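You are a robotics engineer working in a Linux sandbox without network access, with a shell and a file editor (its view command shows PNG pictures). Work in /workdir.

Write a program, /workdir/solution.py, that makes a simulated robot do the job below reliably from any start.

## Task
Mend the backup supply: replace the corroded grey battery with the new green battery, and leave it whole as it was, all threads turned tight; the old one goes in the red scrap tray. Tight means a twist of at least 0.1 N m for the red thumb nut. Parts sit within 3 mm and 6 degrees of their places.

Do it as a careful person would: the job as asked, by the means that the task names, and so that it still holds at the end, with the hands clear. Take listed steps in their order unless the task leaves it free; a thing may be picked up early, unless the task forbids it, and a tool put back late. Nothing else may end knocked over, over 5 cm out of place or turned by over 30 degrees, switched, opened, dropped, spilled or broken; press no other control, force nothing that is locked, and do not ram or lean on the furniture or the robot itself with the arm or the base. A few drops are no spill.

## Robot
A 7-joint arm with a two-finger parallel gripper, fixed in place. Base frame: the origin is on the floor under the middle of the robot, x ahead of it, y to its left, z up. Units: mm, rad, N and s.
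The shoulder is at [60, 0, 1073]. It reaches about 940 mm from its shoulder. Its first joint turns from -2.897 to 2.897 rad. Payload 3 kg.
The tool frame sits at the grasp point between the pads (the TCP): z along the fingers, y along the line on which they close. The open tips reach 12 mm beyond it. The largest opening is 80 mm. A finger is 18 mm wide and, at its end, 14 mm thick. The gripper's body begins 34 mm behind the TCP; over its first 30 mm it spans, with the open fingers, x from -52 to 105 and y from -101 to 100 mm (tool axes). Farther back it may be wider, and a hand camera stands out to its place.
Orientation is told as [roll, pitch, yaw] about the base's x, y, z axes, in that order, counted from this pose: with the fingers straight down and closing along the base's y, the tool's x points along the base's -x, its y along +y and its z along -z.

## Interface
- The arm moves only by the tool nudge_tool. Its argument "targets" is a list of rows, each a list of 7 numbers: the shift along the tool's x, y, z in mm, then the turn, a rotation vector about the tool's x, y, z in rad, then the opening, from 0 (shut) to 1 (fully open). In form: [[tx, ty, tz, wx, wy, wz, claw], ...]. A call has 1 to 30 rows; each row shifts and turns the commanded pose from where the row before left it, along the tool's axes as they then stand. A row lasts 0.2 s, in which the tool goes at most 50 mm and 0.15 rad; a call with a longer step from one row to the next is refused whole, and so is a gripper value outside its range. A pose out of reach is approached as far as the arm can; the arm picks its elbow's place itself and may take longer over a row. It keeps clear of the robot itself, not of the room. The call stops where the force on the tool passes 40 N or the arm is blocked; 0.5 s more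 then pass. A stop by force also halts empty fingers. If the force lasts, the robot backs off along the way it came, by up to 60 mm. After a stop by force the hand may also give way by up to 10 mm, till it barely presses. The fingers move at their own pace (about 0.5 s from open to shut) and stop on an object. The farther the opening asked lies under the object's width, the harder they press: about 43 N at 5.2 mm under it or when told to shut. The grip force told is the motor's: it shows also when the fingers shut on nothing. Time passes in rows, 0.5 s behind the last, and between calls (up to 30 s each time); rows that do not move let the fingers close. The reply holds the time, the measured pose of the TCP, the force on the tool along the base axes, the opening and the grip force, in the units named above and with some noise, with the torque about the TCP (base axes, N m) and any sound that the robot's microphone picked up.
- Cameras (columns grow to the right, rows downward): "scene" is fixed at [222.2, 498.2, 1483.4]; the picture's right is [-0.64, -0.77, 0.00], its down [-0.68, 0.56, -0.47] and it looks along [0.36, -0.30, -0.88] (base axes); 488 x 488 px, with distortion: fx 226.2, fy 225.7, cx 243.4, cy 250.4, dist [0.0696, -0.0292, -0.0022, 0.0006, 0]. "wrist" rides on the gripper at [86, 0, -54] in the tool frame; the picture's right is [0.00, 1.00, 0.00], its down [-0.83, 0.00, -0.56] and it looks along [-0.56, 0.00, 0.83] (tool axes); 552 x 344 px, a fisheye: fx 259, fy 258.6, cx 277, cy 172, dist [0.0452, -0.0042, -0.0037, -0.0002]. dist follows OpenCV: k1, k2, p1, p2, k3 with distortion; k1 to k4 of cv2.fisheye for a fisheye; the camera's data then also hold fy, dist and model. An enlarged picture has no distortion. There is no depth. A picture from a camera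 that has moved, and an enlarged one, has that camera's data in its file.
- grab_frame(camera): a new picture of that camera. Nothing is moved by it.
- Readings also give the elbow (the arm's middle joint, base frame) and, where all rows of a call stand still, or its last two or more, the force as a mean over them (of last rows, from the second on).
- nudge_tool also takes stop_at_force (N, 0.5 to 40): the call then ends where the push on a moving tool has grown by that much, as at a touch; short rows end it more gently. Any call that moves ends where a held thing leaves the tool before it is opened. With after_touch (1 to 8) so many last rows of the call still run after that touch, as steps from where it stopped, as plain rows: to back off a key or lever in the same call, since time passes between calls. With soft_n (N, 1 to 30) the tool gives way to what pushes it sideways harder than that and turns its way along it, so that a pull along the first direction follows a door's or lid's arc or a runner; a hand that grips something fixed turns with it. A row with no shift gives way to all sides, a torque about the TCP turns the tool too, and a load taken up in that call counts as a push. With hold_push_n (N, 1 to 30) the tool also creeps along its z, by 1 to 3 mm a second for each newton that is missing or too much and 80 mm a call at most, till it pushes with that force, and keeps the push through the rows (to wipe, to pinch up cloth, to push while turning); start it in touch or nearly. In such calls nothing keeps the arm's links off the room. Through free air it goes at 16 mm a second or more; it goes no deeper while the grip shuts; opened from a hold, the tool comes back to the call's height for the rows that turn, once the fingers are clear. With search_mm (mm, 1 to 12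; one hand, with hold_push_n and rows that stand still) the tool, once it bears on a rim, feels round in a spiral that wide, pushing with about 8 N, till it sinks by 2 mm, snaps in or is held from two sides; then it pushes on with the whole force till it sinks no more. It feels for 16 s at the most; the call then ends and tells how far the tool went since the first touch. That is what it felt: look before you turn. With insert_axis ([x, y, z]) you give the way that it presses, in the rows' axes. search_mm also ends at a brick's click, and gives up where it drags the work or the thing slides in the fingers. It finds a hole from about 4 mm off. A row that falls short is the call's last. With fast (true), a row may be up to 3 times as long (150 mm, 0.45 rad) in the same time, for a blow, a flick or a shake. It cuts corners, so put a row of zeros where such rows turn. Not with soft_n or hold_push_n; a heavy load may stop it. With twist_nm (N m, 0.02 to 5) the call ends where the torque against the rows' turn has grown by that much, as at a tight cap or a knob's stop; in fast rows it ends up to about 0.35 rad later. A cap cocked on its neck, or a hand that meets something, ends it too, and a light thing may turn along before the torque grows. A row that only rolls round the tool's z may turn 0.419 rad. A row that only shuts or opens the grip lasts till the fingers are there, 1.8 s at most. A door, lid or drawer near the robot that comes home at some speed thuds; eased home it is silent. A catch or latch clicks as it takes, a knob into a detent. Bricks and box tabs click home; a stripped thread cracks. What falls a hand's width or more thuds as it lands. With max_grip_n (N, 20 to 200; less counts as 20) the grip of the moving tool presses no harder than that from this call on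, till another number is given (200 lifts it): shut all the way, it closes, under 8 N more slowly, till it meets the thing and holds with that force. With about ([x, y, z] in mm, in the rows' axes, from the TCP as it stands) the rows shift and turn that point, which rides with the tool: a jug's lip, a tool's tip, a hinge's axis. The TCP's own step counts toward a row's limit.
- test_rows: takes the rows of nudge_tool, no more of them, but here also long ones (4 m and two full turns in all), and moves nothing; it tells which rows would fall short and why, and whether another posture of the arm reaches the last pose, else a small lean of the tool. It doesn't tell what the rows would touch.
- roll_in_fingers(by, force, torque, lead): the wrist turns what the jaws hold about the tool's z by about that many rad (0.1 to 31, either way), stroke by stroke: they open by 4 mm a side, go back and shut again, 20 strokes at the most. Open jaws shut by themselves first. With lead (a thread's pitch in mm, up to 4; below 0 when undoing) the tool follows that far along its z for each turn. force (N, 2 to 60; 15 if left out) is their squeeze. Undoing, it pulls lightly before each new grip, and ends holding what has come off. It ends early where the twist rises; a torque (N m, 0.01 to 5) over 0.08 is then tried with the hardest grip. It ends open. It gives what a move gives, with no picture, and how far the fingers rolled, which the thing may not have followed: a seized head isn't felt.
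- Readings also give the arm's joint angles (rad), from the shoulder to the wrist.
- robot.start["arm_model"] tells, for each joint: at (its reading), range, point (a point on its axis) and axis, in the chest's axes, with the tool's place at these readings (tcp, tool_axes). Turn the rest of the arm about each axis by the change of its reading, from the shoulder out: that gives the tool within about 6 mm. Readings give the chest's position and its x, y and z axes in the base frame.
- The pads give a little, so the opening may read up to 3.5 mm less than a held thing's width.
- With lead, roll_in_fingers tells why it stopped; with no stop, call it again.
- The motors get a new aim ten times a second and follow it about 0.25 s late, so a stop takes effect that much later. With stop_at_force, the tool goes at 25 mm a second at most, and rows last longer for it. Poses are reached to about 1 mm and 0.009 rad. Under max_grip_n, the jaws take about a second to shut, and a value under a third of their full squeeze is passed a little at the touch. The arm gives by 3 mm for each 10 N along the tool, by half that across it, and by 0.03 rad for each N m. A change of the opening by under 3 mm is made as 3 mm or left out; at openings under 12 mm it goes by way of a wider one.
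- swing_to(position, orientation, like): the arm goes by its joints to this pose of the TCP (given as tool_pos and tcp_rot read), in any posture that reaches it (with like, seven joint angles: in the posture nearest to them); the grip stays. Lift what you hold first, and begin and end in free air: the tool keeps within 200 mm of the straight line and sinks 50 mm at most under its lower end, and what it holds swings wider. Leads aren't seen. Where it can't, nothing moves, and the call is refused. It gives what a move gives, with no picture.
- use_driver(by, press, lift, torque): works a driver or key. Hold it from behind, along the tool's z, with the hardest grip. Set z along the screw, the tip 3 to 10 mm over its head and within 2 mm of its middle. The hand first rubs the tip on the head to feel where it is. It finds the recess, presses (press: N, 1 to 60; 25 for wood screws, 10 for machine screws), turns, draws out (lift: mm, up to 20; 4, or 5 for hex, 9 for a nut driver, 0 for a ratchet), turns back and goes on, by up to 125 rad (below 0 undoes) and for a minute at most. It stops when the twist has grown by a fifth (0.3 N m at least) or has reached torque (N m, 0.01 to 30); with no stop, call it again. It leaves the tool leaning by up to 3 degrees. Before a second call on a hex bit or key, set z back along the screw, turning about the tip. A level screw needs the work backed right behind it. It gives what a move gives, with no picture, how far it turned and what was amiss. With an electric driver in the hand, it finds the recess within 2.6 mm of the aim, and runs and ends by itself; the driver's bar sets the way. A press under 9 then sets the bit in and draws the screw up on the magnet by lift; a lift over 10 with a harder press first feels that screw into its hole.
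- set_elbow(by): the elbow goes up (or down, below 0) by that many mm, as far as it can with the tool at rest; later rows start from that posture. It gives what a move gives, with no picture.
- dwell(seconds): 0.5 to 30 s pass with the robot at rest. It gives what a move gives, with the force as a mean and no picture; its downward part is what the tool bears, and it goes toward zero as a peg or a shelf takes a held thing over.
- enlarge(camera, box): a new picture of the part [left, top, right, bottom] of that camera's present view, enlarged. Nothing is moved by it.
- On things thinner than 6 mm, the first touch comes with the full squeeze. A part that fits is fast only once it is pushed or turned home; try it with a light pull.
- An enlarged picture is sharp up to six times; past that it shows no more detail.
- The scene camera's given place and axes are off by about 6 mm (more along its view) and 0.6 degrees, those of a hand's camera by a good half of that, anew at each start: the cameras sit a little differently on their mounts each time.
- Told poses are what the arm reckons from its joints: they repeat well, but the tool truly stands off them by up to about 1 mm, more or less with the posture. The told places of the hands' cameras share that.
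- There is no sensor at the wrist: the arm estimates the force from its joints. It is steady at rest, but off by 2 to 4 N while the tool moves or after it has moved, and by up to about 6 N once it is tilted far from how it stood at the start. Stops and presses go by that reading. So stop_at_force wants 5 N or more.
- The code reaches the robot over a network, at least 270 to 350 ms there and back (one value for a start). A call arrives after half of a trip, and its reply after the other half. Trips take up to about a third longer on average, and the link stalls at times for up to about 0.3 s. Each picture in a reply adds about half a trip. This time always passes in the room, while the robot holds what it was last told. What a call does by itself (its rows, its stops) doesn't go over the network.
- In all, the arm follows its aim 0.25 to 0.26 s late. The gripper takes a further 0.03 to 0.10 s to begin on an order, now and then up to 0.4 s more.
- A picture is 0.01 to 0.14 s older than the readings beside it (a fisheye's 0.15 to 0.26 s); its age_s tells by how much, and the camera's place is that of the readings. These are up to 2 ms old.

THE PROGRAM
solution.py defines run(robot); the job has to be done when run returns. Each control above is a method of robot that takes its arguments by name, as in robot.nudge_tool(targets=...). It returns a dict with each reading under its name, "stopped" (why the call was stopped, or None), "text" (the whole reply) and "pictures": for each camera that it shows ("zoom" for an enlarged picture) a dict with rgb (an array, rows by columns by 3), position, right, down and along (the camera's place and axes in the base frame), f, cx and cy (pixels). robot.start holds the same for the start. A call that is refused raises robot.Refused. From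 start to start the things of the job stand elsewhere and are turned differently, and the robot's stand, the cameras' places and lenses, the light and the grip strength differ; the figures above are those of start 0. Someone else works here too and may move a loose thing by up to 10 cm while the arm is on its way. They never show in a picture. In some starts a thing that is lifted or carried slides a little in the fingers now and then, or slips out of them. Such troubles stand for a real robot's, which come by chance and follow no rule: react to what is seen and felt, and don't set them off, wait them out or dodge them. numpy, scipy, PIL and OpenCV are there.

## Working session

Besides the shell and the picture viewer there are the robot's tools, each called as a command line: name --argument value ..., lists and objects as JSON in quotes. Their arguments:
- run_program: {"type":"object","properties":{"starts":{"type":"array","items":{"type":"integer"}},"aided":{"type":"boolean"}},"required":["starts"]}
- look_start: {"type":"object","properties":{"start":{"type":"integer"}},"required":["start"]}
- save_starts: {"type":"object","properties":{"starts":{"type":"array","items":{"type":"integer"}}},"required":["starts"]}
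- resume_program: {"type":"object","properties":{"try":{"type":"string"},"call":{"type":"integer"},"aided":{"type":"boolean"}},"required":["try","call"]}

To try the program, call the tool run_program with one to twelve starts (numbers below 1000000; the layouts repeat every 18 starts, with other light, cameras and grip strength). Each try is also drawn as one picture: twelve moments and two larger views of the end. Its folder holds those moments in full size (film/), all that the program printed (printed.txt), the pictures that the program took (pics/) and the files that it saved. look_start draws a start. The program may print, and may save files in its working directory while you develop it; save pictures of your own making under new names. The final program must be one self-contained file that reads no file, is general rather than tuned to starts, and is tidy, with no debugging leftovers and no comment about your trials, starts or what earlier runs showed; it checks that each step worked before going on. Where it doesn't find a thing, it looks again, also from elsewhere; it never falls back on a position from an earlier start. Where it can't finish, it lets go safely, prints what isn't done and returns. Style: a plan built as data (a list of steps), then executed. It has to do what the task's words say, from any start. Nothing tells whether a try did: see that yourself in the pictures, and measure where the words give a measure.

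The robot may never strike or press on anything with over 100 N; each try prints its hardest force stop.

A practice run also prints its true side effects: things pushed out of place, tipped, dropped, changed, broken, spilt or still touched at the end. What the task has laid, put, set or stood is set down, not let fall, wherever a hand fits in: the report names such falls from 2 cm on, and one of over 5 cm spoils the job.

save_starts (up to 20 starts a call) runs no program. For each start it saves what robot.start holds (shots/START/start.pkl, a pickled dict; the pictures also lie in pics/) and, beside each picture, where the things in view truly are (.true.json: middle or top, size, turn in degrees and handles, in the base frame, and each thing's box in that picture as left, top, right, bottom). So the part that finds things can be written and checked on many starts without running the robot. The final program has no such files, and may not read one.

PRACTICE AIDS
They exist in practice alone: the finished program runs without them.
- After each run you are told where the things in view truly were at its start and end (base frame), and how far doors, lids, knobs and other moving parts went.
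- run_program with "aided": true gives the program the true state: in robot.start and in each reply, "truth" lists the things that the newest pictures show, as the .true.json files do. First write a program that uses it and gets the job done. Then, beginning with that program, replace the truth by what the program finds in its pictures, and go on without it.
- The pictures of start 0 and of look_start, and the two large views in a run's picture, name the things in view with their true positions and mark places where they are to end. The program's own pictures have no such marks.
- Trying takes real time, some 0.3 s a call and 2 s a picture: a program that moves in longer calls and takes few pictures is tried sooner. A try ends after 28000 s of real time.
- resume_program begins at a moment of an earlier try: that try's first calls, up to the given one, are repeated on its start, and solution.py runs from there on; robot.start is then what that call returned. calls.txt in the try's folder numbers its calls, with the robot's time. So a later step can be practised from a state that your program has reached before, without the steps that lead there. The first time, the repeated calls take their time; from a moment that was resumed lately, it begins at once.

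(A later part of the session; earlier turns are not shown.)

```bash
cd /workdir; ls; wc -l dev/p*.py solution.py; tail -30 solution.py; cat dev/drops.py
```

```text
dev
dev_bak_016
dev_bak_017
dev_bak_027
dev_bak_028
dev_bak_031
dev_bak_035
final_v1.py
final_v2_candidate.py
pics
runs
shots
solution.py
start0
   318 dev/p1_geometry.py
   346 dev/p2_vision.py
   165 dev/p3_arm.py
    96 dev/p4_grasps.py
   387 dev/p5_workplace.py
   411 dev/p6_job.py
  1827 solution.py
  3550 total
        except Exception as e:
            _log('!! ', repr(e)); _log(''.join(_tb.format_exc().splitlines(True)[-8:]) if not isinstance(e, Trouble) else ''); raise
    return g
def _logged_step(st): return st._replace(action=_step(st.title, st.action), detour=[_logged_step(x) for x in st.detour])
PLAN = [_logged_step(st) for st in PLAN]
_print = print
def print(*a): _print(*a); _log('>> ', *a)


# ================================================================ DEV ONLY: lets go of parts on purpose, to practise recovery
_D = dict(rng=None, plan=None, count=collections.Counter(), odds={'nut': 0.6, 'link': 0.7, 'cover': 0.9, 'old battery': 0.6, 'new battery': 0.6})
_go = Arm.go
def _go_drop(self, poses):
    job = _S['job']; w = job.work
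    if _D['rng'] is None: _D['rng'] = np.random.default_rng(int(abs(self.robot.start['tool_pos'][1]) * 1000 + self.robot.start['pictures']['wrist']['rgb'].sum() % 1000))
    rng = _D['rng']; key = (w.held, _S.get('title'))
    length = np.linalg.norm(poses[-1][:3, 3] - self.pose[:3, 3]); flat = np.linalg.norm(poses[-1][:2, 3] - self.pose[:2, 3])
    if not w.held or length < 50 or len(poses) < 5 or _D['count'][key] or rng.random() > _D['odds'][w.held] * (1 if flat > 70 else 0.25):
        return _go(self, poses)
    _D['count'][key] += 1
    k = int(rng.integers(1, len(poses)))
    if k > 20: _go(self, poses[:k - 10]); poses = poses[k - 10:]; k = 10
    poses = (poses + [poses[-1]] * 3)[:k + 3]
    steps = [inverse(a) @ b for a, b in zip([self.pose] + poses, poses)]
    rows = [[*s[:3, 3], *rotvec_of(s), 0 if i < k - 1 else (self.width + 14) / 80] for i, s in enumerate(steps)]
    _log(f'>>  DROP {w.held} at {_p(poses[k] @ w.in_hand)} in supply {_p(inverse(w.loose["supply"]) @ poses[k] @ w.in_hand)}')
    self.call('nudge_tool', targets=np.array(rows).tolist())
    self.grip(0)
    raise Trouble('the part has slipped out of the fingers')
Arm.go = _go_drop

# ================================================================ DEV ONLY: lets go of parts on purpose, to practise recovery
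_D = dict(rng=None, plan=None, count=collections.Counter(), odds={'nut': 0.6, 'link': 0.7, 'cover': 0.9, 'old battery': 0.6, 'new battery': 0.6})
_go = Arm.go
def _go_drop(self, poses):
    job = _S['job']; w = job.work
    if _D['rng'] is None: _D['rng'] = np.random.default_rng(int(abs(self.robot.start['tool_pos'][1]) * 1000 + self.robot.start['pictures']['wrist']['rgb'].sum() % 1000))
    rng = _D['rng']; key = (w.held, _S.get('title'))
    length = np.linalg.norm(poses[-1][:3, 3] - self.pose[:3, 3]); flat = np.linalg.norm(poses[-1][:2, 3] - self.pose[:2, 3])
    if not w.held or length < 50 or len(poses) < 5 or _D['count'][key] or rng.random() > _D['odds'][w.held] * (1 if flat > 70 else 0.25):
        return _go(self, poses)
    _D['count'][key] += 1
    k = int(rng.integers(1, len(poses)))
    if k > 20: _go(self, poses[:k - 10]); poses = poses[k - 10:]; k = 10
    poses = (poses + [poses[-1]] * 3)[:k + 3]
    steps = [inverse(a) @ b for a, b in zip([self.pose] + poses, poses)]
    rows = [[*s[:3, 3], *rotvec_of(s), 0 if i < k - 1 else (self.width + 14) / 80] for i, s in enumerate(steps)]
    _log(f'>>  DROP {w.held} at {_p(poses[k] @ w.in_hand)} in supply {_p(inverse(w.loose["supply"]) @ poses[k] @ w.in_hand)}')
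    self.call('nudge_tool', targets=np.array(rows).tolist())
    self.grip(0)
    raise Trouble('the part has slipped out of the fingers')
Arm.go = _go_drop
```

```bash
cd /workdir; cat dev/p5_workplace.py
```

```text
# ---------------------------------------------------------------- what is where

CLEAR = BENCH + 132.0  # over this height nothing is in the way
CELL, CELLS = 10.0, 110
FAIR, SURE, SURE_OF_NUT = 0.5, 0.68, 0.9  # qualities of a match; the nut looks much alike from all sides
SIDES = (0.0, 1.7, -1.3, 3.1)
DECKS = ((60, 0, 0), (0, 15, 0))  # points of the supply under the level faces that a fallen part may lie on

# Freedoms of a fit: along x, y, z and about them.
ON_BENCH = (6, 6, 0.3, 0.001, 0.001, 0.06)
PERCHED = (8, 8, 8, 0.15, 0.15, 0.15)
UNCALIBRATED = (10, 10, 10, 0.01, 0.01, 0.05)
IN_SEAT = (0.5, 0.5, 3, 0.02, 0.02, 0.02)
HELD_FAST = (0.3, 0.3, 0.2, 0.001, 0.002, 0.003)
HELD_SLIPPED = (3, 0.4, 3, 0.004, 0.06, 0.006)
HELD_ASKEW = (3, 3, 3, 0.15, 0.1, 0.02)


def cell_of(points):
    return tuple(np.moveaxis(np.clip(np.round(points[..., :2] / CELL).astype(int) + CELLS, 0, 2 * CELLS), -1, 0))


def height_at(point, bodies):
    """The height of the bench at this point, or of the body that stands there."""
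    return CLEAR - cast(np.array([*point[:2], CLEAR]), -np.array([UP], float), bodies)[0][0]


class Workplace:
    """Keeps track of the parts and of the bare bench."""

    def __init__(self, arm):
        self.arm = arm
        self.mount, self.freedom = np.eye(4), UNCALIBRATED
        self.loose, self.confirmed = {}, set()
        self.seated = frozenset({"old battery", "link", "cover", "nut"})
        self.held, self.in_hand, self.held_width, self.held_is_seen = None, None, 0.0, False
        self.cells = lattice((0, 0, BENCH), CELL, CELLS)
        self.bare, self.seen = np.zeros((2, *self.cells.shape[:2]))

    def seat(self, name):
        return self.loose["supply"] @ SEATS[name]

    def pose(self, name):
        if name == self.held:
            return self.arm.pose @ self.in_hand
        return self.seat(name) if name in self.seated else self.loose[name]

    def shape(self, name):
        return assembly(self.seated) if name == "supply" else SHAPES[name]

    def bodies(self, but=None):
        return [(self.shape(name), pose) for name, pose in self.loose.items() if name != but]

    def settled(self, name, pose):
        """The pose squared up and let down on what lies beneath; the round nut is turned like the supply."""
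        solids = SHAPES[name]
        pose = squared(solids, pose)
        if name == "nut" and face_up(pose)[2]:
            pose = shift(*pose[:3, 3]) @ turn(z=heading(self.loose["supply"])) @ upended(face_up(pose))
        return resting(solids, pose, height_at(middle_of(solids, pose), self.bodies(but=name) if name in SEATS else []))

    def oddness(self, name, pose):
        """How much it speaks against a pose that it has a part afloat, or sunk into something."""
        height = carry(pose, corners_of(SHAPES[name]))[:, 2].min() - BENCH
        nearest = min((gap((SHAPES[name], pose), other) for other in self.bodies(but=name)), default=np.inf)
        return max(min(height, nearest) - 3, -height - 3, -nearest - (28 if "battery" in name else 8), 0) / 30

    def note_hold(self, name, in_hand):
        self.loose.pop(name, None)
        self.seated -= {name}
        self.held, self.in_hand, self.held_width = name, in_hand, self.arm.width

    def note_seated(self, name):
        self.loose.pop(name, None)
        self.seated |= {name}

    def note_loose(self, name, pose):
        self.seated -= {name}
        self.confirmed.discard(name)
        self.loose[name] = pose

    def note_release(self, seated=False):
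        if seated:
            self.note_seated(self.held)
        else:
            self.note_loose(self.held, self.settled(self.held, self.pose(self.held)))
        self.held = None

    # Moving about

    def depth(self, tool):
        """How far the hand, with what it holds, reaches down among the parts at this pose."""
        lowest = carry(tool, corners_of(hand_shape(80)))[:, 2].min()
        if self.held:
            lowest = min(lowest, carry(tool @ self.in_hand, corners_of(SHAPES[self.held]))[:, 2].min())
        return max(CLEAR - lowest, 0)

    def clear_above(self, tool):
        return self.arm.within_reach(raised(tool, self.depth(tool)))

    def withdraw(self):
        """Back empty fingers off what they are round, and go up."""
        if not self.held and self.depth(self.arm.pose) > 8:
            with contextlib.suppress(Trouble):
                self.arm.move(self.arm.pose @ shift(z=-45), pace=20.0)
        if self.depth(self.arm.pose) > 8:
            self.arm.move(self.clear_above(self.arm.pose), pace=20.0)

    def travel(self, goal):
        """Go up, then across to the pose over the goal; a raised elbow may help where the arm falls short."""
        self.withdraw()
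        self.arm.mind_elbow()
        for _ in range(3):
            try:
                way = self.arm.skirting(self.arm.path(self.clear_above(goal), pace=35.0))
                self.arm.go([self.clear_above(pose) for pose in way])
                return self.check_hold()
            except OutOfReach:
                continue
            finally:
                self.arm.mind_elbow()
        raise OutOfReach("the arm cannot get there")

    def has_slipped(self):
        return bool(self.held) and self.arm.width < min(8, self.held_width - 4)

    def check_hold(self):
        if self.has_slipped():
            raise Trouble(f"the {self.held} has slipped out of the fingers")

    # Looking

    def photograph(self):
        """A wrist picture; what the fingers hold is measured in it."""
        view = View(self.arm.call("grab_frame", camera="wrist")["pictures"]["wrist"], self.mount)
        self.check_hold()
        view.hand = [(finger_shape(round(self.arm.width)), self.arm.pose)]
        if self.held:
            self.measure_held(view)
            view.hand.append((SHAPES[self.held], self.pose(self.held)))
        self.chart(view)
        return view

    def measure_held(self, view):
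        """Fit the held part with more and more freedom, as long as that fits clearly better."""
        tool, solids, last = self.arm.pose, SHAPES[self.held], self.pose(self.held)
        slid = [tool @ turn(y=angle) @ self.in_hand for angle in (0.3, -0.3)]
        slid += [raised(last, -share * ball_of(solids)[1]) for share in (0.25, 0.5)]
        best = (0.3, last)
        for rough, freedom, reach in [(last, HELD_FAST, 1.0), (last, HELD_SLIPPED, 3.0), (last, HELD_SLIPPED, 9.0),
                                      *((rough, HELD_ASKEW, 9.0) for rough in [last] + slid)]:
            if best[0] < (0.85 if rough is last else 0.55):
                pose, support = fit(view, solids, rough, view.hand + self.bodies(), freedom, reach, tool)
                best = (support, pose) if support > best[0] + 0.1 else best
        self.held_is_seen, self.in_hand = best[0] > 0.3, inverse(tool) @ best[1]

    def surprise(self, name, pose):
        """How much it speaks against a pose that it is not where the part was."""
        distance, angle = apart(pose, self.loose.get(name, pose))
        return distance / 5000 + 0.015 * angle + 0.15 * (name in self.confirmed and (distance > 8 or angle > 0.5))

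    def match(self, view, name, rough, reach):
        """Fit a part near a rough pose, lying flat or else perched on something: the quality, and the pose."""
        solids, others = self.shape(name), self.bodies(but=name)
        starts = [(self.settled(name, rough), self.freedom, 0.0)]
        if name in SEATS and (face_up(rough) != UP or any(gap((solids, rough), other) < 15 for other in others)):
            starts.append((rough, PERCHED, 0.08))
        best = (0.0, rough)
        for pose, freedom, doubt in starts:
            pose, support = fit(view, solids, pose, others + view.hand, freedom, reach)
            if 0.2 < support < 0.85:
                pose, support = fit(view, solids, pose, others + view.hand, freedom, 3.0)
            like, seen = likeness(view, solids, pose, others + view.hand)
            quality = support * min(like / 0.5, 1) - doubt - (self.oddness(name, pose) if name in SEATS else 0)
            is_tracked = name in self.confirmed and apart(pose, self.loose[name])[0] < 8
            if quality > best[0] and seen > (0.6 if name in SEATS and not is_tracked else 0.15):
                best = (quality, pose)
        return best

    def guesses(self, view, name, around, radius):
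        """Batches of rough poses of a part, the likeliest first, each with its doubt and its reach."""
        solids, known, last = self.shape(name), self.bodies(but=name), self.loose.get(name)

        def search(rests, count):
            return [pose for rest in rests for _, pose in candidates(view, solids, rest, around, radius, known)[:count]]

        if last is not None:
            yield 0.0, 4.0, [last]
            yield 0.02, 12.0, [last]
        yield 0.02, 12.0, search([shift(z=BENCH) if last is None else self.settled(name, last)], 4)
        if name in SEATS and last is not None:
            yield 0.02, 12.0, [self.seat(name)]
            near = {BENCH} | {round(height_at(spot, known)) for spot in lattice(around, 30, 1).reshape(-1, 3)}
            decks = {round(height_at(spot, known)) for spot in carry(self.loose["supply"], DECKS)}
            for ups, levels in ((FACES, near), (FACES, decks - near), (RIDGES, near)):
                yield 0.08, 12.0, search([resting(solids, upended(up), level) for up in ups for level in levels], 2)

    def right_way_round(self, view, name, pose):
        """The pose, or its twin if the part's hole or label shows that it lies the other way round."""
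        if name not in MARKS:
            return pose
        (place, swap), sign = MARKS[name], sign_of_label if name == "link" else sign_of_hole
        bodies = [(SHAPES[name], pose)] + self.bodies(but=name) + view.hand
        own, twin = (sign(view, way @ place, bodies) for way in (pose, pose @ swap))
        return pose @ swap if twin > own + 0.15 else pose

    def spot(self, view, name, around=None, radius=140.0):
        """Find a part in a wrist picture: where it was, or else near a point."""
        last, best, sure = self.loose.get(name), (0.0, None), SURE_OF_NUT if name == "nut" else SURE
        around = middle_of(SHAPES[name], last) if around is None else around
        stride = max(5, ball_of(SHAPES[name])[1] / 9)

        def rated(rough, reach, doubt):
            quality, pose = self.match(view, name, rough, reach)
            return quality - doubt - self.surprise(name, pose), pose

        for doubt, reach, poses in self.guesses(view, name, around, radius):
            found = foremost(rated(rough, reach, doubt) for rough in poses)
            if 0.25 < found[0] < 0.8:
                restarts = [found[1] @ shift(*stride * np.array(face)) for face in FACES]
                found = foremost([found] + [rated(rough, 0.8 * stride, doubt + 0.02) for rough in restarts])
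            best = foremost([best, found])
            if best[0] > sure:
                self.confirmed.add(name)
                break
        if best[0] > FAIR:
            self.loose[name] = self.right_way_round(view, name, best[1])
        else:
            self.confirmed.discard(name)
        return best[0] > FAIR

    def sightings(self, picture, name):
        """Points at which a scene picture shows the like of a part, best first."""
        points = []
        for score, pose in candidates(View(picture), self.shape(name), shift(z=BENCH), self.arm.shoulder, 950.0):
            if score > 0.42 and all(np.linalg.norm(pose[:3, 3] - other) > 100 for other in points):
                points.append(pose[:3, 3])
        return points

    def sweep(self, start):
        """This point, then again and again the nearest point of the bench that is well away from those before."""
        left, spots = np.abs(self.arm.radius(self.cells) - 580) < 180, np.array([start])
        while len(spots):
            point = spots[np.linalg.norm(spots - start, axis=1).argmin()]
            yield point
            left &= np.linalg.norm((self.cells - point)[..., :2], axis=-1) > 230
            spots = self.cells[left & (self.bare > 0.6 * self.seen)]

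    def places_to_look(self, name, sides):
        """Points and sides to look from: where the part was, where the scene camera sees its like, all round."""
        scene = self.arm.robot.start["pictures"]["scene"]
        if name in self.loose:
            start = middle_of(SHAPES[name], self.loose[name])
            yield from itertools.product([start], sides)
        else:
            start = np.add(scene["position"], np.multiply(scene["along"], 850))
            yield from itertools.product(self.sightings(scene, name)[:1], sides[:2])
        for side in sides[:2]:
            scene = self.arm.call("grab_frame", camera="scene")["pictures"]["scene"]
            yield from ((point, side) for point in itertools.chain(self.sightings(scene, name)[:2], self.sweep(start)))

    def vantage(self, point, side=0.0):
        """A pose that shows this point of the bench from this side, beside what the fingers hold."""
        bearing = self.arm.bearing(point) - (0.3 if self.held else 0)
        over = standing(*self.arm.shoulder[:2], bearing, BENCH + 220) @ shift(np.clip(self.arm.radius(point), 400, 740))
        return over @ turn(z=side) @ shift(-50) @ DOWN

    def find(self, name, first_side=0):
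        for point, side in self.places_to_look(name, np.roll(SIDES, -first_side)):
            if self.arm.strain(self.vantage(point, side)) < np.inf:
                with contextlib.suppress(OutOfReach):
                    self.travel(self.vantage(point, side))
                if self.spot(self.photograph(), name, point, 260.0):
                    return
        raise Trouble(f"the {name} is not found")

    def stays(self, name):
        """Measure a part anew; tells whether it is about where it was."""
        name = "supply" if name in self.seated else name
        before = self.loose[name]
        if not self.spot(self.photograph(), name):
            self.find(name)
            return False
        distance, angle = apart(before, self.loose[name])
        return distance < 5 and angle < (0.3 if name == "nut" else 0.08)

    def sits(self, name):
        """Whether a picture shows the part all the way down in its seat."""
        self.withdraw()
        view = self.photograph()
        if not self.spot(view, "supply"):
            self.find("supply")
            view = self.photograph()
        others = [(assembly(self.seated - {name}), self.loose["supply"])] + self.bodies(but="supply") + view.hand
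        pose, support = fit(view, SHAPES[name], self.seat(name), others, IN_SEAT, 4.0)
        distance, angle = apart(self.seat(name), pose)
        return support > 0.4 and distance < 2.2 and angle < 0.07

    def calibrate(self):
        """Find how the wrist camera sits, from pictures of the supply taken from all round."""
        outlines = []
        for side, height in ((-1.3, 205), (0.2, 175), (1.7, 205), (3.1, 175)):
            x, y = self.loose["supply"][:2, 3]
            self.travel(standing(x, y, self.arm.bearing((x, y)) + side, BENCH + height) @ shift(10) @ DOWN)
            view = self.photograph()
            if not self.spot(view, "supply"):
                raise Trouble("the supply is not where it was seen")
            outlines.append(Outline(view, self.shape("supply"), self.loose["supply"], view.hand))
            outlines[-1].search(self.loose["supply"], 0)
            mount, pose = reconcile(outlines, self.loose["supply"])
            if min(outline.support(pose) for outline in outlines) < 0.45:
                raise Trouble("the pictures of the supply do not agree")
            self.mount, self.loose["supply"] = mount, pose
        self.freedom = ON_BENCH
        self.bare[:], self.seen[:] = 0, 0
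        for outline in outlines:
            self.chart(outline.view)

    # Room on the bench

    def chart(self, view):
        """Note where this picture shows bare bench; near and recent pictures count most."""
        distance = np.linalg.norm(self.cells - view.eye, axis=-1)
        near = (distance < 650) & view.inside(view.project(self.cells))
        if near.any():
            points, unhidden = self.cells[near], near.copy()
            colours, sight = view.colours(points)
            unhidden[near] = sight & (cast(view.eye, unit(points - view.eye), self.bodies())[3] < 0)
            sight = ndimage.binary_erosion(unhidden, np.ones((3, 3)))[near]
            weight, kept = sight * (300 / distance[near]) ** 3, np.where(sight, 0.7, 1)
            self.bare[near] = kept * self.bare[near] + weight * colours[:, TABLE]
            self.seen[near] = kept * self.seen[near] + weight

    def maps(self, but=None):
        """Maps of the bench: how high things may stand on it, and how far it is to the next thing or edge."""
        known, own = np.zeros((2, *self.bare.shape), np.float32)
        for name, pose in self.loose.items():
            for corners in sorted((carry(pose, s.corners) for s in self.shape(name)), key=lambda c: c[:, 2].max()):
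                outline = cv2.convexHull(np.stack(cell_of(corners)[::-1], -1).astype(np.int32))
                cv2.fillConvexPoly(own if name == but else known, outline, corners[:, 2].max() - BENCH)
        free = ((self.bare > 0.6 * self.seen) | (own > 0)) & (known == 0)
        beyond_edge = np.any([free[cell_of(share * self.cells)] for share in np.linspace(0.3, 1, 30)], axis=0)
        strange = ndimage.distance_transform_edt(~free & (known == 0) & beyond_edge)
        roof = BENCH + np.maximum(known, np.minimum(1.9 * CELL * strange, 280))
        return roof, CELL * ndimage.distance_transform_edt(free)

    def judge(self, but=None):
        """A function that tells how awkward a grasp of a part at a pose is for the arm and the hand."""
        roof, bodies = self.maps(but)[0], self.bodies(but)

        def awkwardness(pose, grasp):
            tool, hand = pose @ grasp.tool, open_hand(grasp.width)
            strain = max(self.arm.strain(raised(tool @ shift(z=-back), up))
                         for back in (0, 70) for up in (0, CLEAR - BENCH))
            if strain == np.inf:
                return strain
            room = min([carry(tool, corners_of(hand))[:, 2].min() - BENCH] + [gap((hand, tool), b) for b in bodies])
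            palm = carry(tool, skeleton_of(PALM))
            headroom = (palm[:, 2] - roof[cell_of(palm)]).min()
            return np.inf if room < -1 else strain + max(1.5 - room, 0) + max(10 - headroom, 0) / 6

        return awkwardness

    def parking(self, rest, grasp, next_grasps):
        """A roomy place nearby to set the held part down as `rest` lies, where one of the next grasps can be made."""
        solids, room, awkwardness = SHAPES[self.held], self.maps()[1], self.judge()
        rest = shift(*-middle_of(solids, rest)[:2]) @ rest
        corners = carry(rest, corners_of(solids))
        footprint = np.array(list(itertools.product(*np.linspace(corners.min(0), corners.max(0), 5).T[:2], [0])))
        reach = self.arm.radius(self.cells)
        spots = self.cells[::2, ::2][((room > 30) & (reach > 350) & (reach < 760))[::2, ::2]]
        way, options = np.linalg.norm(spots - self.pose(self.held)[:3, 3], axis=1), []
        for yaw in np.arange(12) * np.pi / 6:
            margin = room[cell_of(spots[:, None] + carry(turn(z=yaw), footprint))].min(1)
            cost = np.where(margin > 20, (100 - np.minimum(margin, 100)) ** 2 / 900 + way / 120, np.inf)
            options += [(cost[k], standing(*spots[k, :2], yaw, 0) @ rest) for k in np.argsort(cost)[:60]]

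        def handling(pose):
            cost = awkwardness(pose, grasp) + 0.4 * abs(self.arm.posture(pose @ grasp.tool)[3] - self.arm.roll)
            return cost if cost == np.inf else cost + cheapest(next_grasps, lambda later: awkwardness(pose, later))[0]

        pose = cheapest(options, handling)[1]
        if pose is None:
            raise Trouble(f"there is no room to put the {self.held} down")
        return pose
```

```bash
cd /workdir; cat dev/p6_job.py
```

```text
# ---------------------------------------------------------------- the job

# Heights over its seat: where a part is last measured, where it starts to creep, and over which a stop means
# that it has to feel round for the way, or is stuck.
Entry = collections.namedtuple("Entry", "look creep short stuck")
ENTRIES = {"new battery": Entry(42, 32, 3.0, 6.0), "link": Entry(25, 11, 3.5, 5.5),
           "cover": Entry(60, 14, 2.0, 5.5), "nut": Entry(20, 11, 6.5, 6.5)}
THREAD = 33.0  # rad that the nut runs freely down its stud
TIGHT = 0.25  # N m; the nut needs 0.1, and the arm's sense of twist is coarse
ATTEMPTS = 6


class Job:
    def __init__(self, robot):
        self.arm = Arm(robot)
        self.work = Workplace(self.arm)
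        self.tried = []  # tool poses aimed at since a part was last lifted
        self.fallen = None  # the part that last slipped out of the fingers

    # Choosing

    def goals(self, name):
        """(cost, pose) options for where a part is to end: its seat, or near the middle of the tray."""
        if name != "old battery":
            return [(0.0, self.work.seat(name))]
        tray, corners, options = self.work.loose["tray"], corners_of(SHAPES[name]), []
        inward = np.clip(2 * unit((self.arm.shoulder - tray[:3, 3]) @ tray[:3, :2]), -1, 1)
        for yaw in np.arange(24) * np.pi / 12:
            play = TRAY_INSIDE - np.abs(carry(turn(z=yaw), corners)[:, :2]).max(0) - 8
            options += [(share + max(15 - play.min(), 0) / 10, tray @ standing(*share * play * inward, yaw, 4))
                        for share in (0, 0.5, 1) if play.min() > 0]
        return options

    def best_goal(self, name, grasp, awkwardness):
        return cheapest(self.goals(name), lambda goal: awkwardness(goal, grasp))

    def usual_grasps(self, name):
        """(cost, grasp) options with which an upright part can be brought to its goal."""
        awkwardness = self.work.judge(but=name)
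        return [(grasp.cost + self.best_goal(name, grasp, awkwardness)[0], grasp) for grasp in USUAL_GRASPS[name]]

    def choose_grasp(self, name):
        """A usual grasp where one can well be made, else one to set a loose part down better with."""
        pose, awkwardness, loose = self.work.pose(name), self.work.judge(but=name), name in self.work.loose

        def drawback(grasp):
            offsets = [apart(pose @ grasp.tool, tool) for tool in self.tried]
            return awkwardness(pose, grasp) + 4 * sum(distance < 8 and angle < 0.25 for distance, angle in offsets)

        least, best = cheapest(self.usual_grasps(name) if tilt_of(pose) < 0.6 else [], drawback)
        for roll, surcharge in ((0, 8), (0.14, 11.5), (0.27, 15), (0.4, 18)):
            if loose and surcharge < least:
                cost, grasp = cheapest(other_grasps(name, pose, roll), drawback)
                if cost + surcharge < least:
                    least, best = cost + surcharge, grasp
        if best is None:
            raise (HemmedIn if loose else Trouble)(f"the fingers cannot get at the {name}")
        return best

    def present_grasp(self):
        return Grasp(inverse(self.work.in_hand), self.arm.width, 0.0)

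    def suits(self, name):
        """Whether the held part can be brought to its goal as it sits in the fingers."""
        sideways, angle = PLAY[name]
        offsets = [self.work.in_hand @ grasp.tool for grasp in USUAL_GRASPS[name]]
        return (any(np.linalg.norm(off[:2, 3]) < sideways and tilt_of(off) < angle for off in offsets)
                and self.best_goal(name, self.present_grasp(), self.work.judge())[0] < np.inf)

    # Taking

    def reach_round(self, name):
        """Bring the open fingers round a part, measuring it on the way down."""
        arm, work = self.arm, self.work
        for _ in range(5):
            grasp = self.choose_grasp(name)
            self.tried.append(work.pose(name) @ grasp.tool)
            work.travel(self.tried[-1] @ shift(z=-70))
            arm.grip(grasp.width + SLACK + 2)
            if not work.stays(name):
                continue
            if arm.feel(work.pose(name) @ grasp.tool @ shift(z=-28)) or not work.stays(name):
                continue
            goal = work.pose(name) @ grasp.tool
            if not arm.feel(goal, pace=3.0):
                arm.trim(goal)
            if apart(arm.pose, goal)[0] < max(3, grasp.width / 6):
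                return grasp
        raise Trouble(f"the fingers do not get round the {name}")

    def unscrew(self):
        for force in (20, 20, 20, 60, 60, 60):
            if "come off" in self.arm.twirl(-31, force)[0]:
                return
        raise Trouble("the nut does not come off its stud")

    def pick(self, name):
        """Grip a part and lift it, slowly at first."""
        arm, work = self.arm, self.work
        on_stud = name == "nut" and np.linalg.norm((work.pose(name) - work.seat(name))[:2, 3]) < 5
        if on_stud:
            work.note_seated(name)
        grasp = self.reach_round(name)
        off = inverse(arm.pose) @ work.pose(name) @ grasp.tool
        if on_stud:
            self.unscrew()
            off = np.eye(4)
        arm.grip(0)
        if abs(arm.width - grasp.width) > max(4, 0.35 * grasp.width):
            raise Trouble(f"the fingers missed the {name}")
        work.note_hold(name, frame(off[:3, 3] * [1, 0, 1], rotvec_of(off) * [0, 1, 0]) @ inverse(grasp.tool))
        arm.move(raised(arm.pose, 16), pace=2.0)
        work.withdraw()
        work.check_hold()
        self.tried.clear()

    def take(self, name):
        """End with the part lifted in a grasp that suits its goal, setting it down to turn it where needed."""
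        for _ in range(5):
            if self.work.held != name:
                self.pick(name)
            if self.suits(name):
                return
            self.put_down()
        raise Trouble(f"the {name} cannot be taken in a way that suits")

    # Putting down

    def tool_for(self, pose):
        return pose @ inverse(self.work.in_hand)

    def land(self, pose, creep, force=6.0):
        """Lower the held part toward a pose till it bears; tells how far over that pose it stopped."""
        arm, goal = self.arm, self.tool_for(pose)
        if not arm.feel(raised(goal, creep)):
            arm.trim(raised(goal, creep), self.work.in_hand[:3, 3])
            arm.feel(raised(goal, -10), force, pace=1.5)
        self.work.check_hold()
        return arm.pose[2, 3] - goal[2, 3]

    def let_go(self, seated=False):
        self.work.note_release(seated)
        self.arm.grip(self.arm.width + SLACK)
        self.work.withdraw()

    def put_down(self):
        """Set the held part on a bare piece of bench, as near to upright as its grasp allows."""
        work, name = self.work, self.work.held
        for _ in range(4):
            rest = best_rest(name, self.present_grasp())[1]
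            if rest is None:
                break
            upright = face_up(rest) == UP
            later = self.usual_grasps(name) if upright else sorted(other_grasps(name, rest), key=lambda o: o[0])[:12]
            pose = work.parking(rest, self.present_grasp(), later)
            work.travel(self.tool_for(pose))
            work.photograph()
            roomy = work.maps()[1][cell_of(carry(pose, corners_of(SHAPES[name])))].min() > 15
            if (roomy and work.judge()(pose, self.present_grasp()) < np.inf
                    and self.land(pose, 8) < (5 if work.held_is_seen else 40)):
                self.let_go()
                work.stays(name)
                return
        raise Trouble(f"the {name} does not come down on the bench")

    def line_up(self, name):
        """Hold the part just over its seat, with both newly measured; the cover hides the supply from there."""
        arm, work, height = self.arm, self.work, ENTRIES[name].look
        for _ in range(5):
            self.take(name)
            work.travel(self.tool_for(work.seat(name) @ shift(45 if name == "cover" else 0, 0, height)))
            if not (work.stays("supply") and self.suits(name)):
                continue
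            if name == "cover":
                work.travel(self.tool_for(work.seat(name)))
            if arm.feel(self.tool_for(raised(work.seat(name), height))):
                continue
            if name == "cover" or work.stays("supply") and self.suits(name):
                return
        raise Trouble(f"the {name} cannot be lined up with its seat")

    def enter(self, name):
        """Bring a part down on its seat, feeling round for the way where it stops short."""
        self.line_up(name)
        seat, entry = self.work.seat(name), ENTRIES[name]
        if self.land(seat, entry.creep, force=5.0 if name == "nut" else 7.0) > entry.short:
            self.arm.feel_round()
            self.arm.press(2, 5)
            if self.work.pose(name)[2, 3] - seat[2, 3] > entry.stuck:
                raise Trouble(f"the {name} does not find its seat")

    def tighten(self):
        """Run the nut down with a light grip, then turn it with a hard one till the twist keeps stopping it."""
        run = 0.0
        for _ in range(3):
            stop, rolled = self.arm.twirl(min(THREAD - run, 31), 20)
            run += rolled
            if stop or run > THREAD - 1:
                break
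        shallow = self.arm.pose[2, 3] - (self.work.seat("nut") @ USUAL_GRASPS["nut"][0].tool)[2, 3]
        if shallow > 3:
            self.arm.feel(raised(self.arm.pose, 1.5 - shallow), pace=1.5)
        stops = 0
        for _ in range(8):
            stop, rolled = self.arm.twirl(2 if stops else 12, 60, torque=TIGHT)
            if "torque asked" in stop:
                stops += 2 if stops and rolled < 0.5 else 1
            if stops > 2:
                return
        raise Trouble("the nut does not get tight")

    # The actions

    def survey(self, name):
        self.work.find(name)
        self.work.calibrate()

    def locate(self, name):
        self.work.find(name)

    def move_away(self, name):
        if self.work.held != name:
            self.pick(name)
        self.put_down()

    def set_aside(self, name):
        if not self.is_aside(name, by=55):
            self.move_away(name)

    def drag_out(self, name):
        """Press shut fingers on a part that lies on the bench, and drag it away from what hems it in."""
        arm, work, solids, pose = self.arm, self.work, SHAPES[name], self.work.pose(name)
        room, awkwardness, outline = work.maps(name)[1], work.judge(name), carry(pose, skeleton_of(solids))
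        ways = [shift(*carry(turn(z=k * np.pi / 12), (40, 0, 0))) for k in range(24)]
        way = max(ways, key=lambda way: np.sqrt(room[cell_of(carry(way, outline))]).mean())
        x, y = carry(pose, PINCHES[name][0].centre)[:2]
        top = height_at((x, y), [(solids, pose)])
        tools = [(0.0, standing(x, y, heading(pose) + k * np.pi / 6, top + 12) @ DOWN) for k in range(12)]
        tool = cheapest(tools, lambda tool: sum(awkwardness(at, Grasp(tool, -SLACK, 0)) for at in (shift(), way)))[1]
        if tool is not None and outline[:, 2].min() < BENCH + 3:
            arm.grip(0)
            work.travel(tool)
            if not arm.feel(raised(tool, 8)) and arm.feel(raised(tool, -6), force=6.0, pace=1.5):
                arm.press(12, 5)
                arm.follow(arm.path(way @ arm.pose, pace=3.0), hold_push_n=12)
                work.note_loose(name, way @ pose)
            work.withdraw()
            arm.grip(80)

    def scrap(self, name):
        """Set the part down in the tray; one that has fallen into it is taken up and set down properly."""
        work = self.work
        if self.is_in_tray(name) and self.fallen != name:
            return
        self.fallen = None
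        for _ in range(4):
            self.take(name)
            goal = self.best_goal(name, self.present_grasp(), work.judge())[1]
            in_tray = inverse(work.loose["tray"]) @ goal
            work.travel(self.tool_for(goal))
            if work.stays("tray") and self.suits(name) and self.land(work.loose["tray"] @ in_tray, 8) < 5:
                return self.let_go()
        raise Trouble(f"the {name} does not come down in the tray")

    def insert(self, name):
        self.enter(name)
        self.let_go(seated=True)

    def plug_in(self, name):
        """Push the link home; if it is not heard to snap, push on it once more with shut fingers."""
        arm = self.arm
        arm.heard = ""
        self.enter(name)
        arm.press(30, 12)
        arm.press(2, 10)
        self.let_go(seated=True)
        if "snap" not in arm.heard:
            arm.grip(0)
            self.work.stays("supply")
            on_top = raised(self.work.seat(name) @ self.choose_grasp(name).tool, 14)
            arm.feel(raised(on_top, -6))
            arm.press(30, 10)
            arm.feel(raised(arm.pose, -4), force=10.0, pace=0.5)
            arm.press(2, 10)

    def screw_on(self, name):
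        self.enter(name)
        self.arm.press(4, 6)
        self.work.check_hold()
        self.work.note_release(seated=True)
        self.tighten()
        self.arm.grip(USUAL_GRASPS[name][0].width + SLACK)

    def stand_clear(self, name):
        self.work.travel(self.work.vantage(self.work.pose(name)[:3, 3]))

    # The checks

    def is_known(self, name):
        return name in self.work.loose

    def is_aside(self, name, by=15):
        work = self.work
        return name in work.loose and gap((SHAPES[name], work.pose(name)), (SHAPES["supply"], work.pose("supply"))) > by

    def is_in_tray(self, name):
        if name not in self.work.loose:
            return False
        corners = carry(inverse(self.work.pose("tray")) @ self.work.pose(name), corners_of(SHAPES[name]))
        return bool((np.abs(corners[:, :2]) < TRAY_INSIDE + 3).all()) and tilt_of(self.work.pose(name)) < 0.1

    def is_seen_in_tray(self, name):
        self.work.find("tray")
        self.work.stays(name)
        return self.is_in_tray(name)

    def is_seated(self, name):
        """A part that is not seen in its seat counts as loose from then on."""
        if not self.work.sits(name):
            self.work.note_loose(name, self.work.seat(name))
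        return name in self.work.seated

    def is_snapped_in(self, name):
        return self.is_seated(name) and "snap" in self.arm.heard

    # Mending and giving up

    def get_clear(self):
        """Take the hand up, with what it still holds."""
        arm, work = self.arm, self.work
        if work.held:
            arm.grip(0)
            if work.has_slipped():
                self.fallen = work.held
                work.note_release()
        elif arm.opening == 0 and arm.width > 2:
            arm.grip(arm.width + SLACK)
        work.withdraw()

    def recover(self, name, attempt):
        """Get ready for another attempt: look from another side, and now and then take a held part anew."""
        self.get_clear()
        if self.work.held and attempt % 2 == 0:
            self.put_down()
        if name in self.work.seated:
            self.is_seated(name)
        if self.is_known(name):
            self.work.find(name, first_side=attempt - 1)

    def carry_out(self, step):
        """Do a step till its check holds; tells whether it did."""
        for attempt in range(ATTEMPTS):
            try:
                if attempt:
                    self.recover(step.part, attempt)
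                step.action(self, step.part)
                if step.check(self, step.part):
                    return True
                print(f"Tried to {step.title}, but the check does not bear it out.")
            except MISHAPS as mishap:
                print(f"Tried to {step.title}, but {mishap}.")
                if isinstance(mishap, HemmedIn) and not all(map(self.carry_out, step.detour)):
                    break
        return False

    def give_up(self):
        """Set down what is held, wherever that can be done, and take the hand clear."""
        arm, work = self.arm, self.work
        with contextlib.suppress(*MISHAPS):
            self.get_clear()
            if work.held:
                self.put_down()
        with contextlib.suppress(*MISHAPS):
            if work.held and arm.feel(raised(arm.pose, BENCH - arm.pose[2, 3])):
                self.let_go()
            work.withdraw()


# A step's detour is taken when its part is hemmed in.
Step = collections.namedtuple("Step", "title part action check detour", defaults=[()])
DRAG = {part: Step(f"drag the {part} into the open", part, Job.drag_out, Job.is_known) for part in SEATS}
COVER_OFF = Step("lift off the cover", "cover", Job.set_aside, Job.is_aside, [DRAG["cover"]])
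COVER_ON = Step("put the cover on", "cover", Job.insert, Job.is_seated, [DRAG["cover"]])
FREE_NUT = Step("move the nut to where there is room", "nut", Job.move_away, Job.is_aside, [DRAG["nut"]])
PLAN = [
    Step("find the supply", "supply", Job.survey, Job.is_known),
    Step("find the new battery", "new battery", Job.locate, Job.is_known),
    Step("find the scrap tray", "tray", Job.locate, Job.is_known),
    Step("undo the thumb nut and set it aside", "nut", Job.set_aside, Job.is_aside, [DRAG["nut"], COVER_OFF]),
    COVER_OFF,
    Step("pull out the link", "link", Job.set_aside, Job.is_aside, [DRAG["link"]]),
    Step("put the old battery in the scrap tray", "old battery", Job.scrap, Job.is_seen_in_tray, [DRAG["old battery"]]),
    Step("put the new battery in", "new battery", Job.insert, Job.is_seated, [DRAG["new battery"]]),
    Step("plug the link in", "link", Job.plug_in, Job.is_snapped_in, [DRAG["link"]]),
    COVER_ON,
    Step("turn the thumb nut on tight", "nut", Job.screw_on, Job.is_seated, [COVER_OFF, FREE_NUT, COVER_ON]),
    Step("make sure of the old battery in the tray", "old battery", Job.scrap, Job.is_seen_in_tray),
    Step("take the hand clear", "supply", Job.stand_clear, Job.is_known),
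]


def run(robot):
    job = Job(robot)
    for index, step in enumerate(PLAN):
        if not job.carry_out(step):
            job.give_up()
            print("Not done: " + "; ".join(left.title for left in PLAN[index:]) + ".")
            return
    print("Done: the new battery is in, the supply is closed, and the old battery is in the scrap tray.")
```

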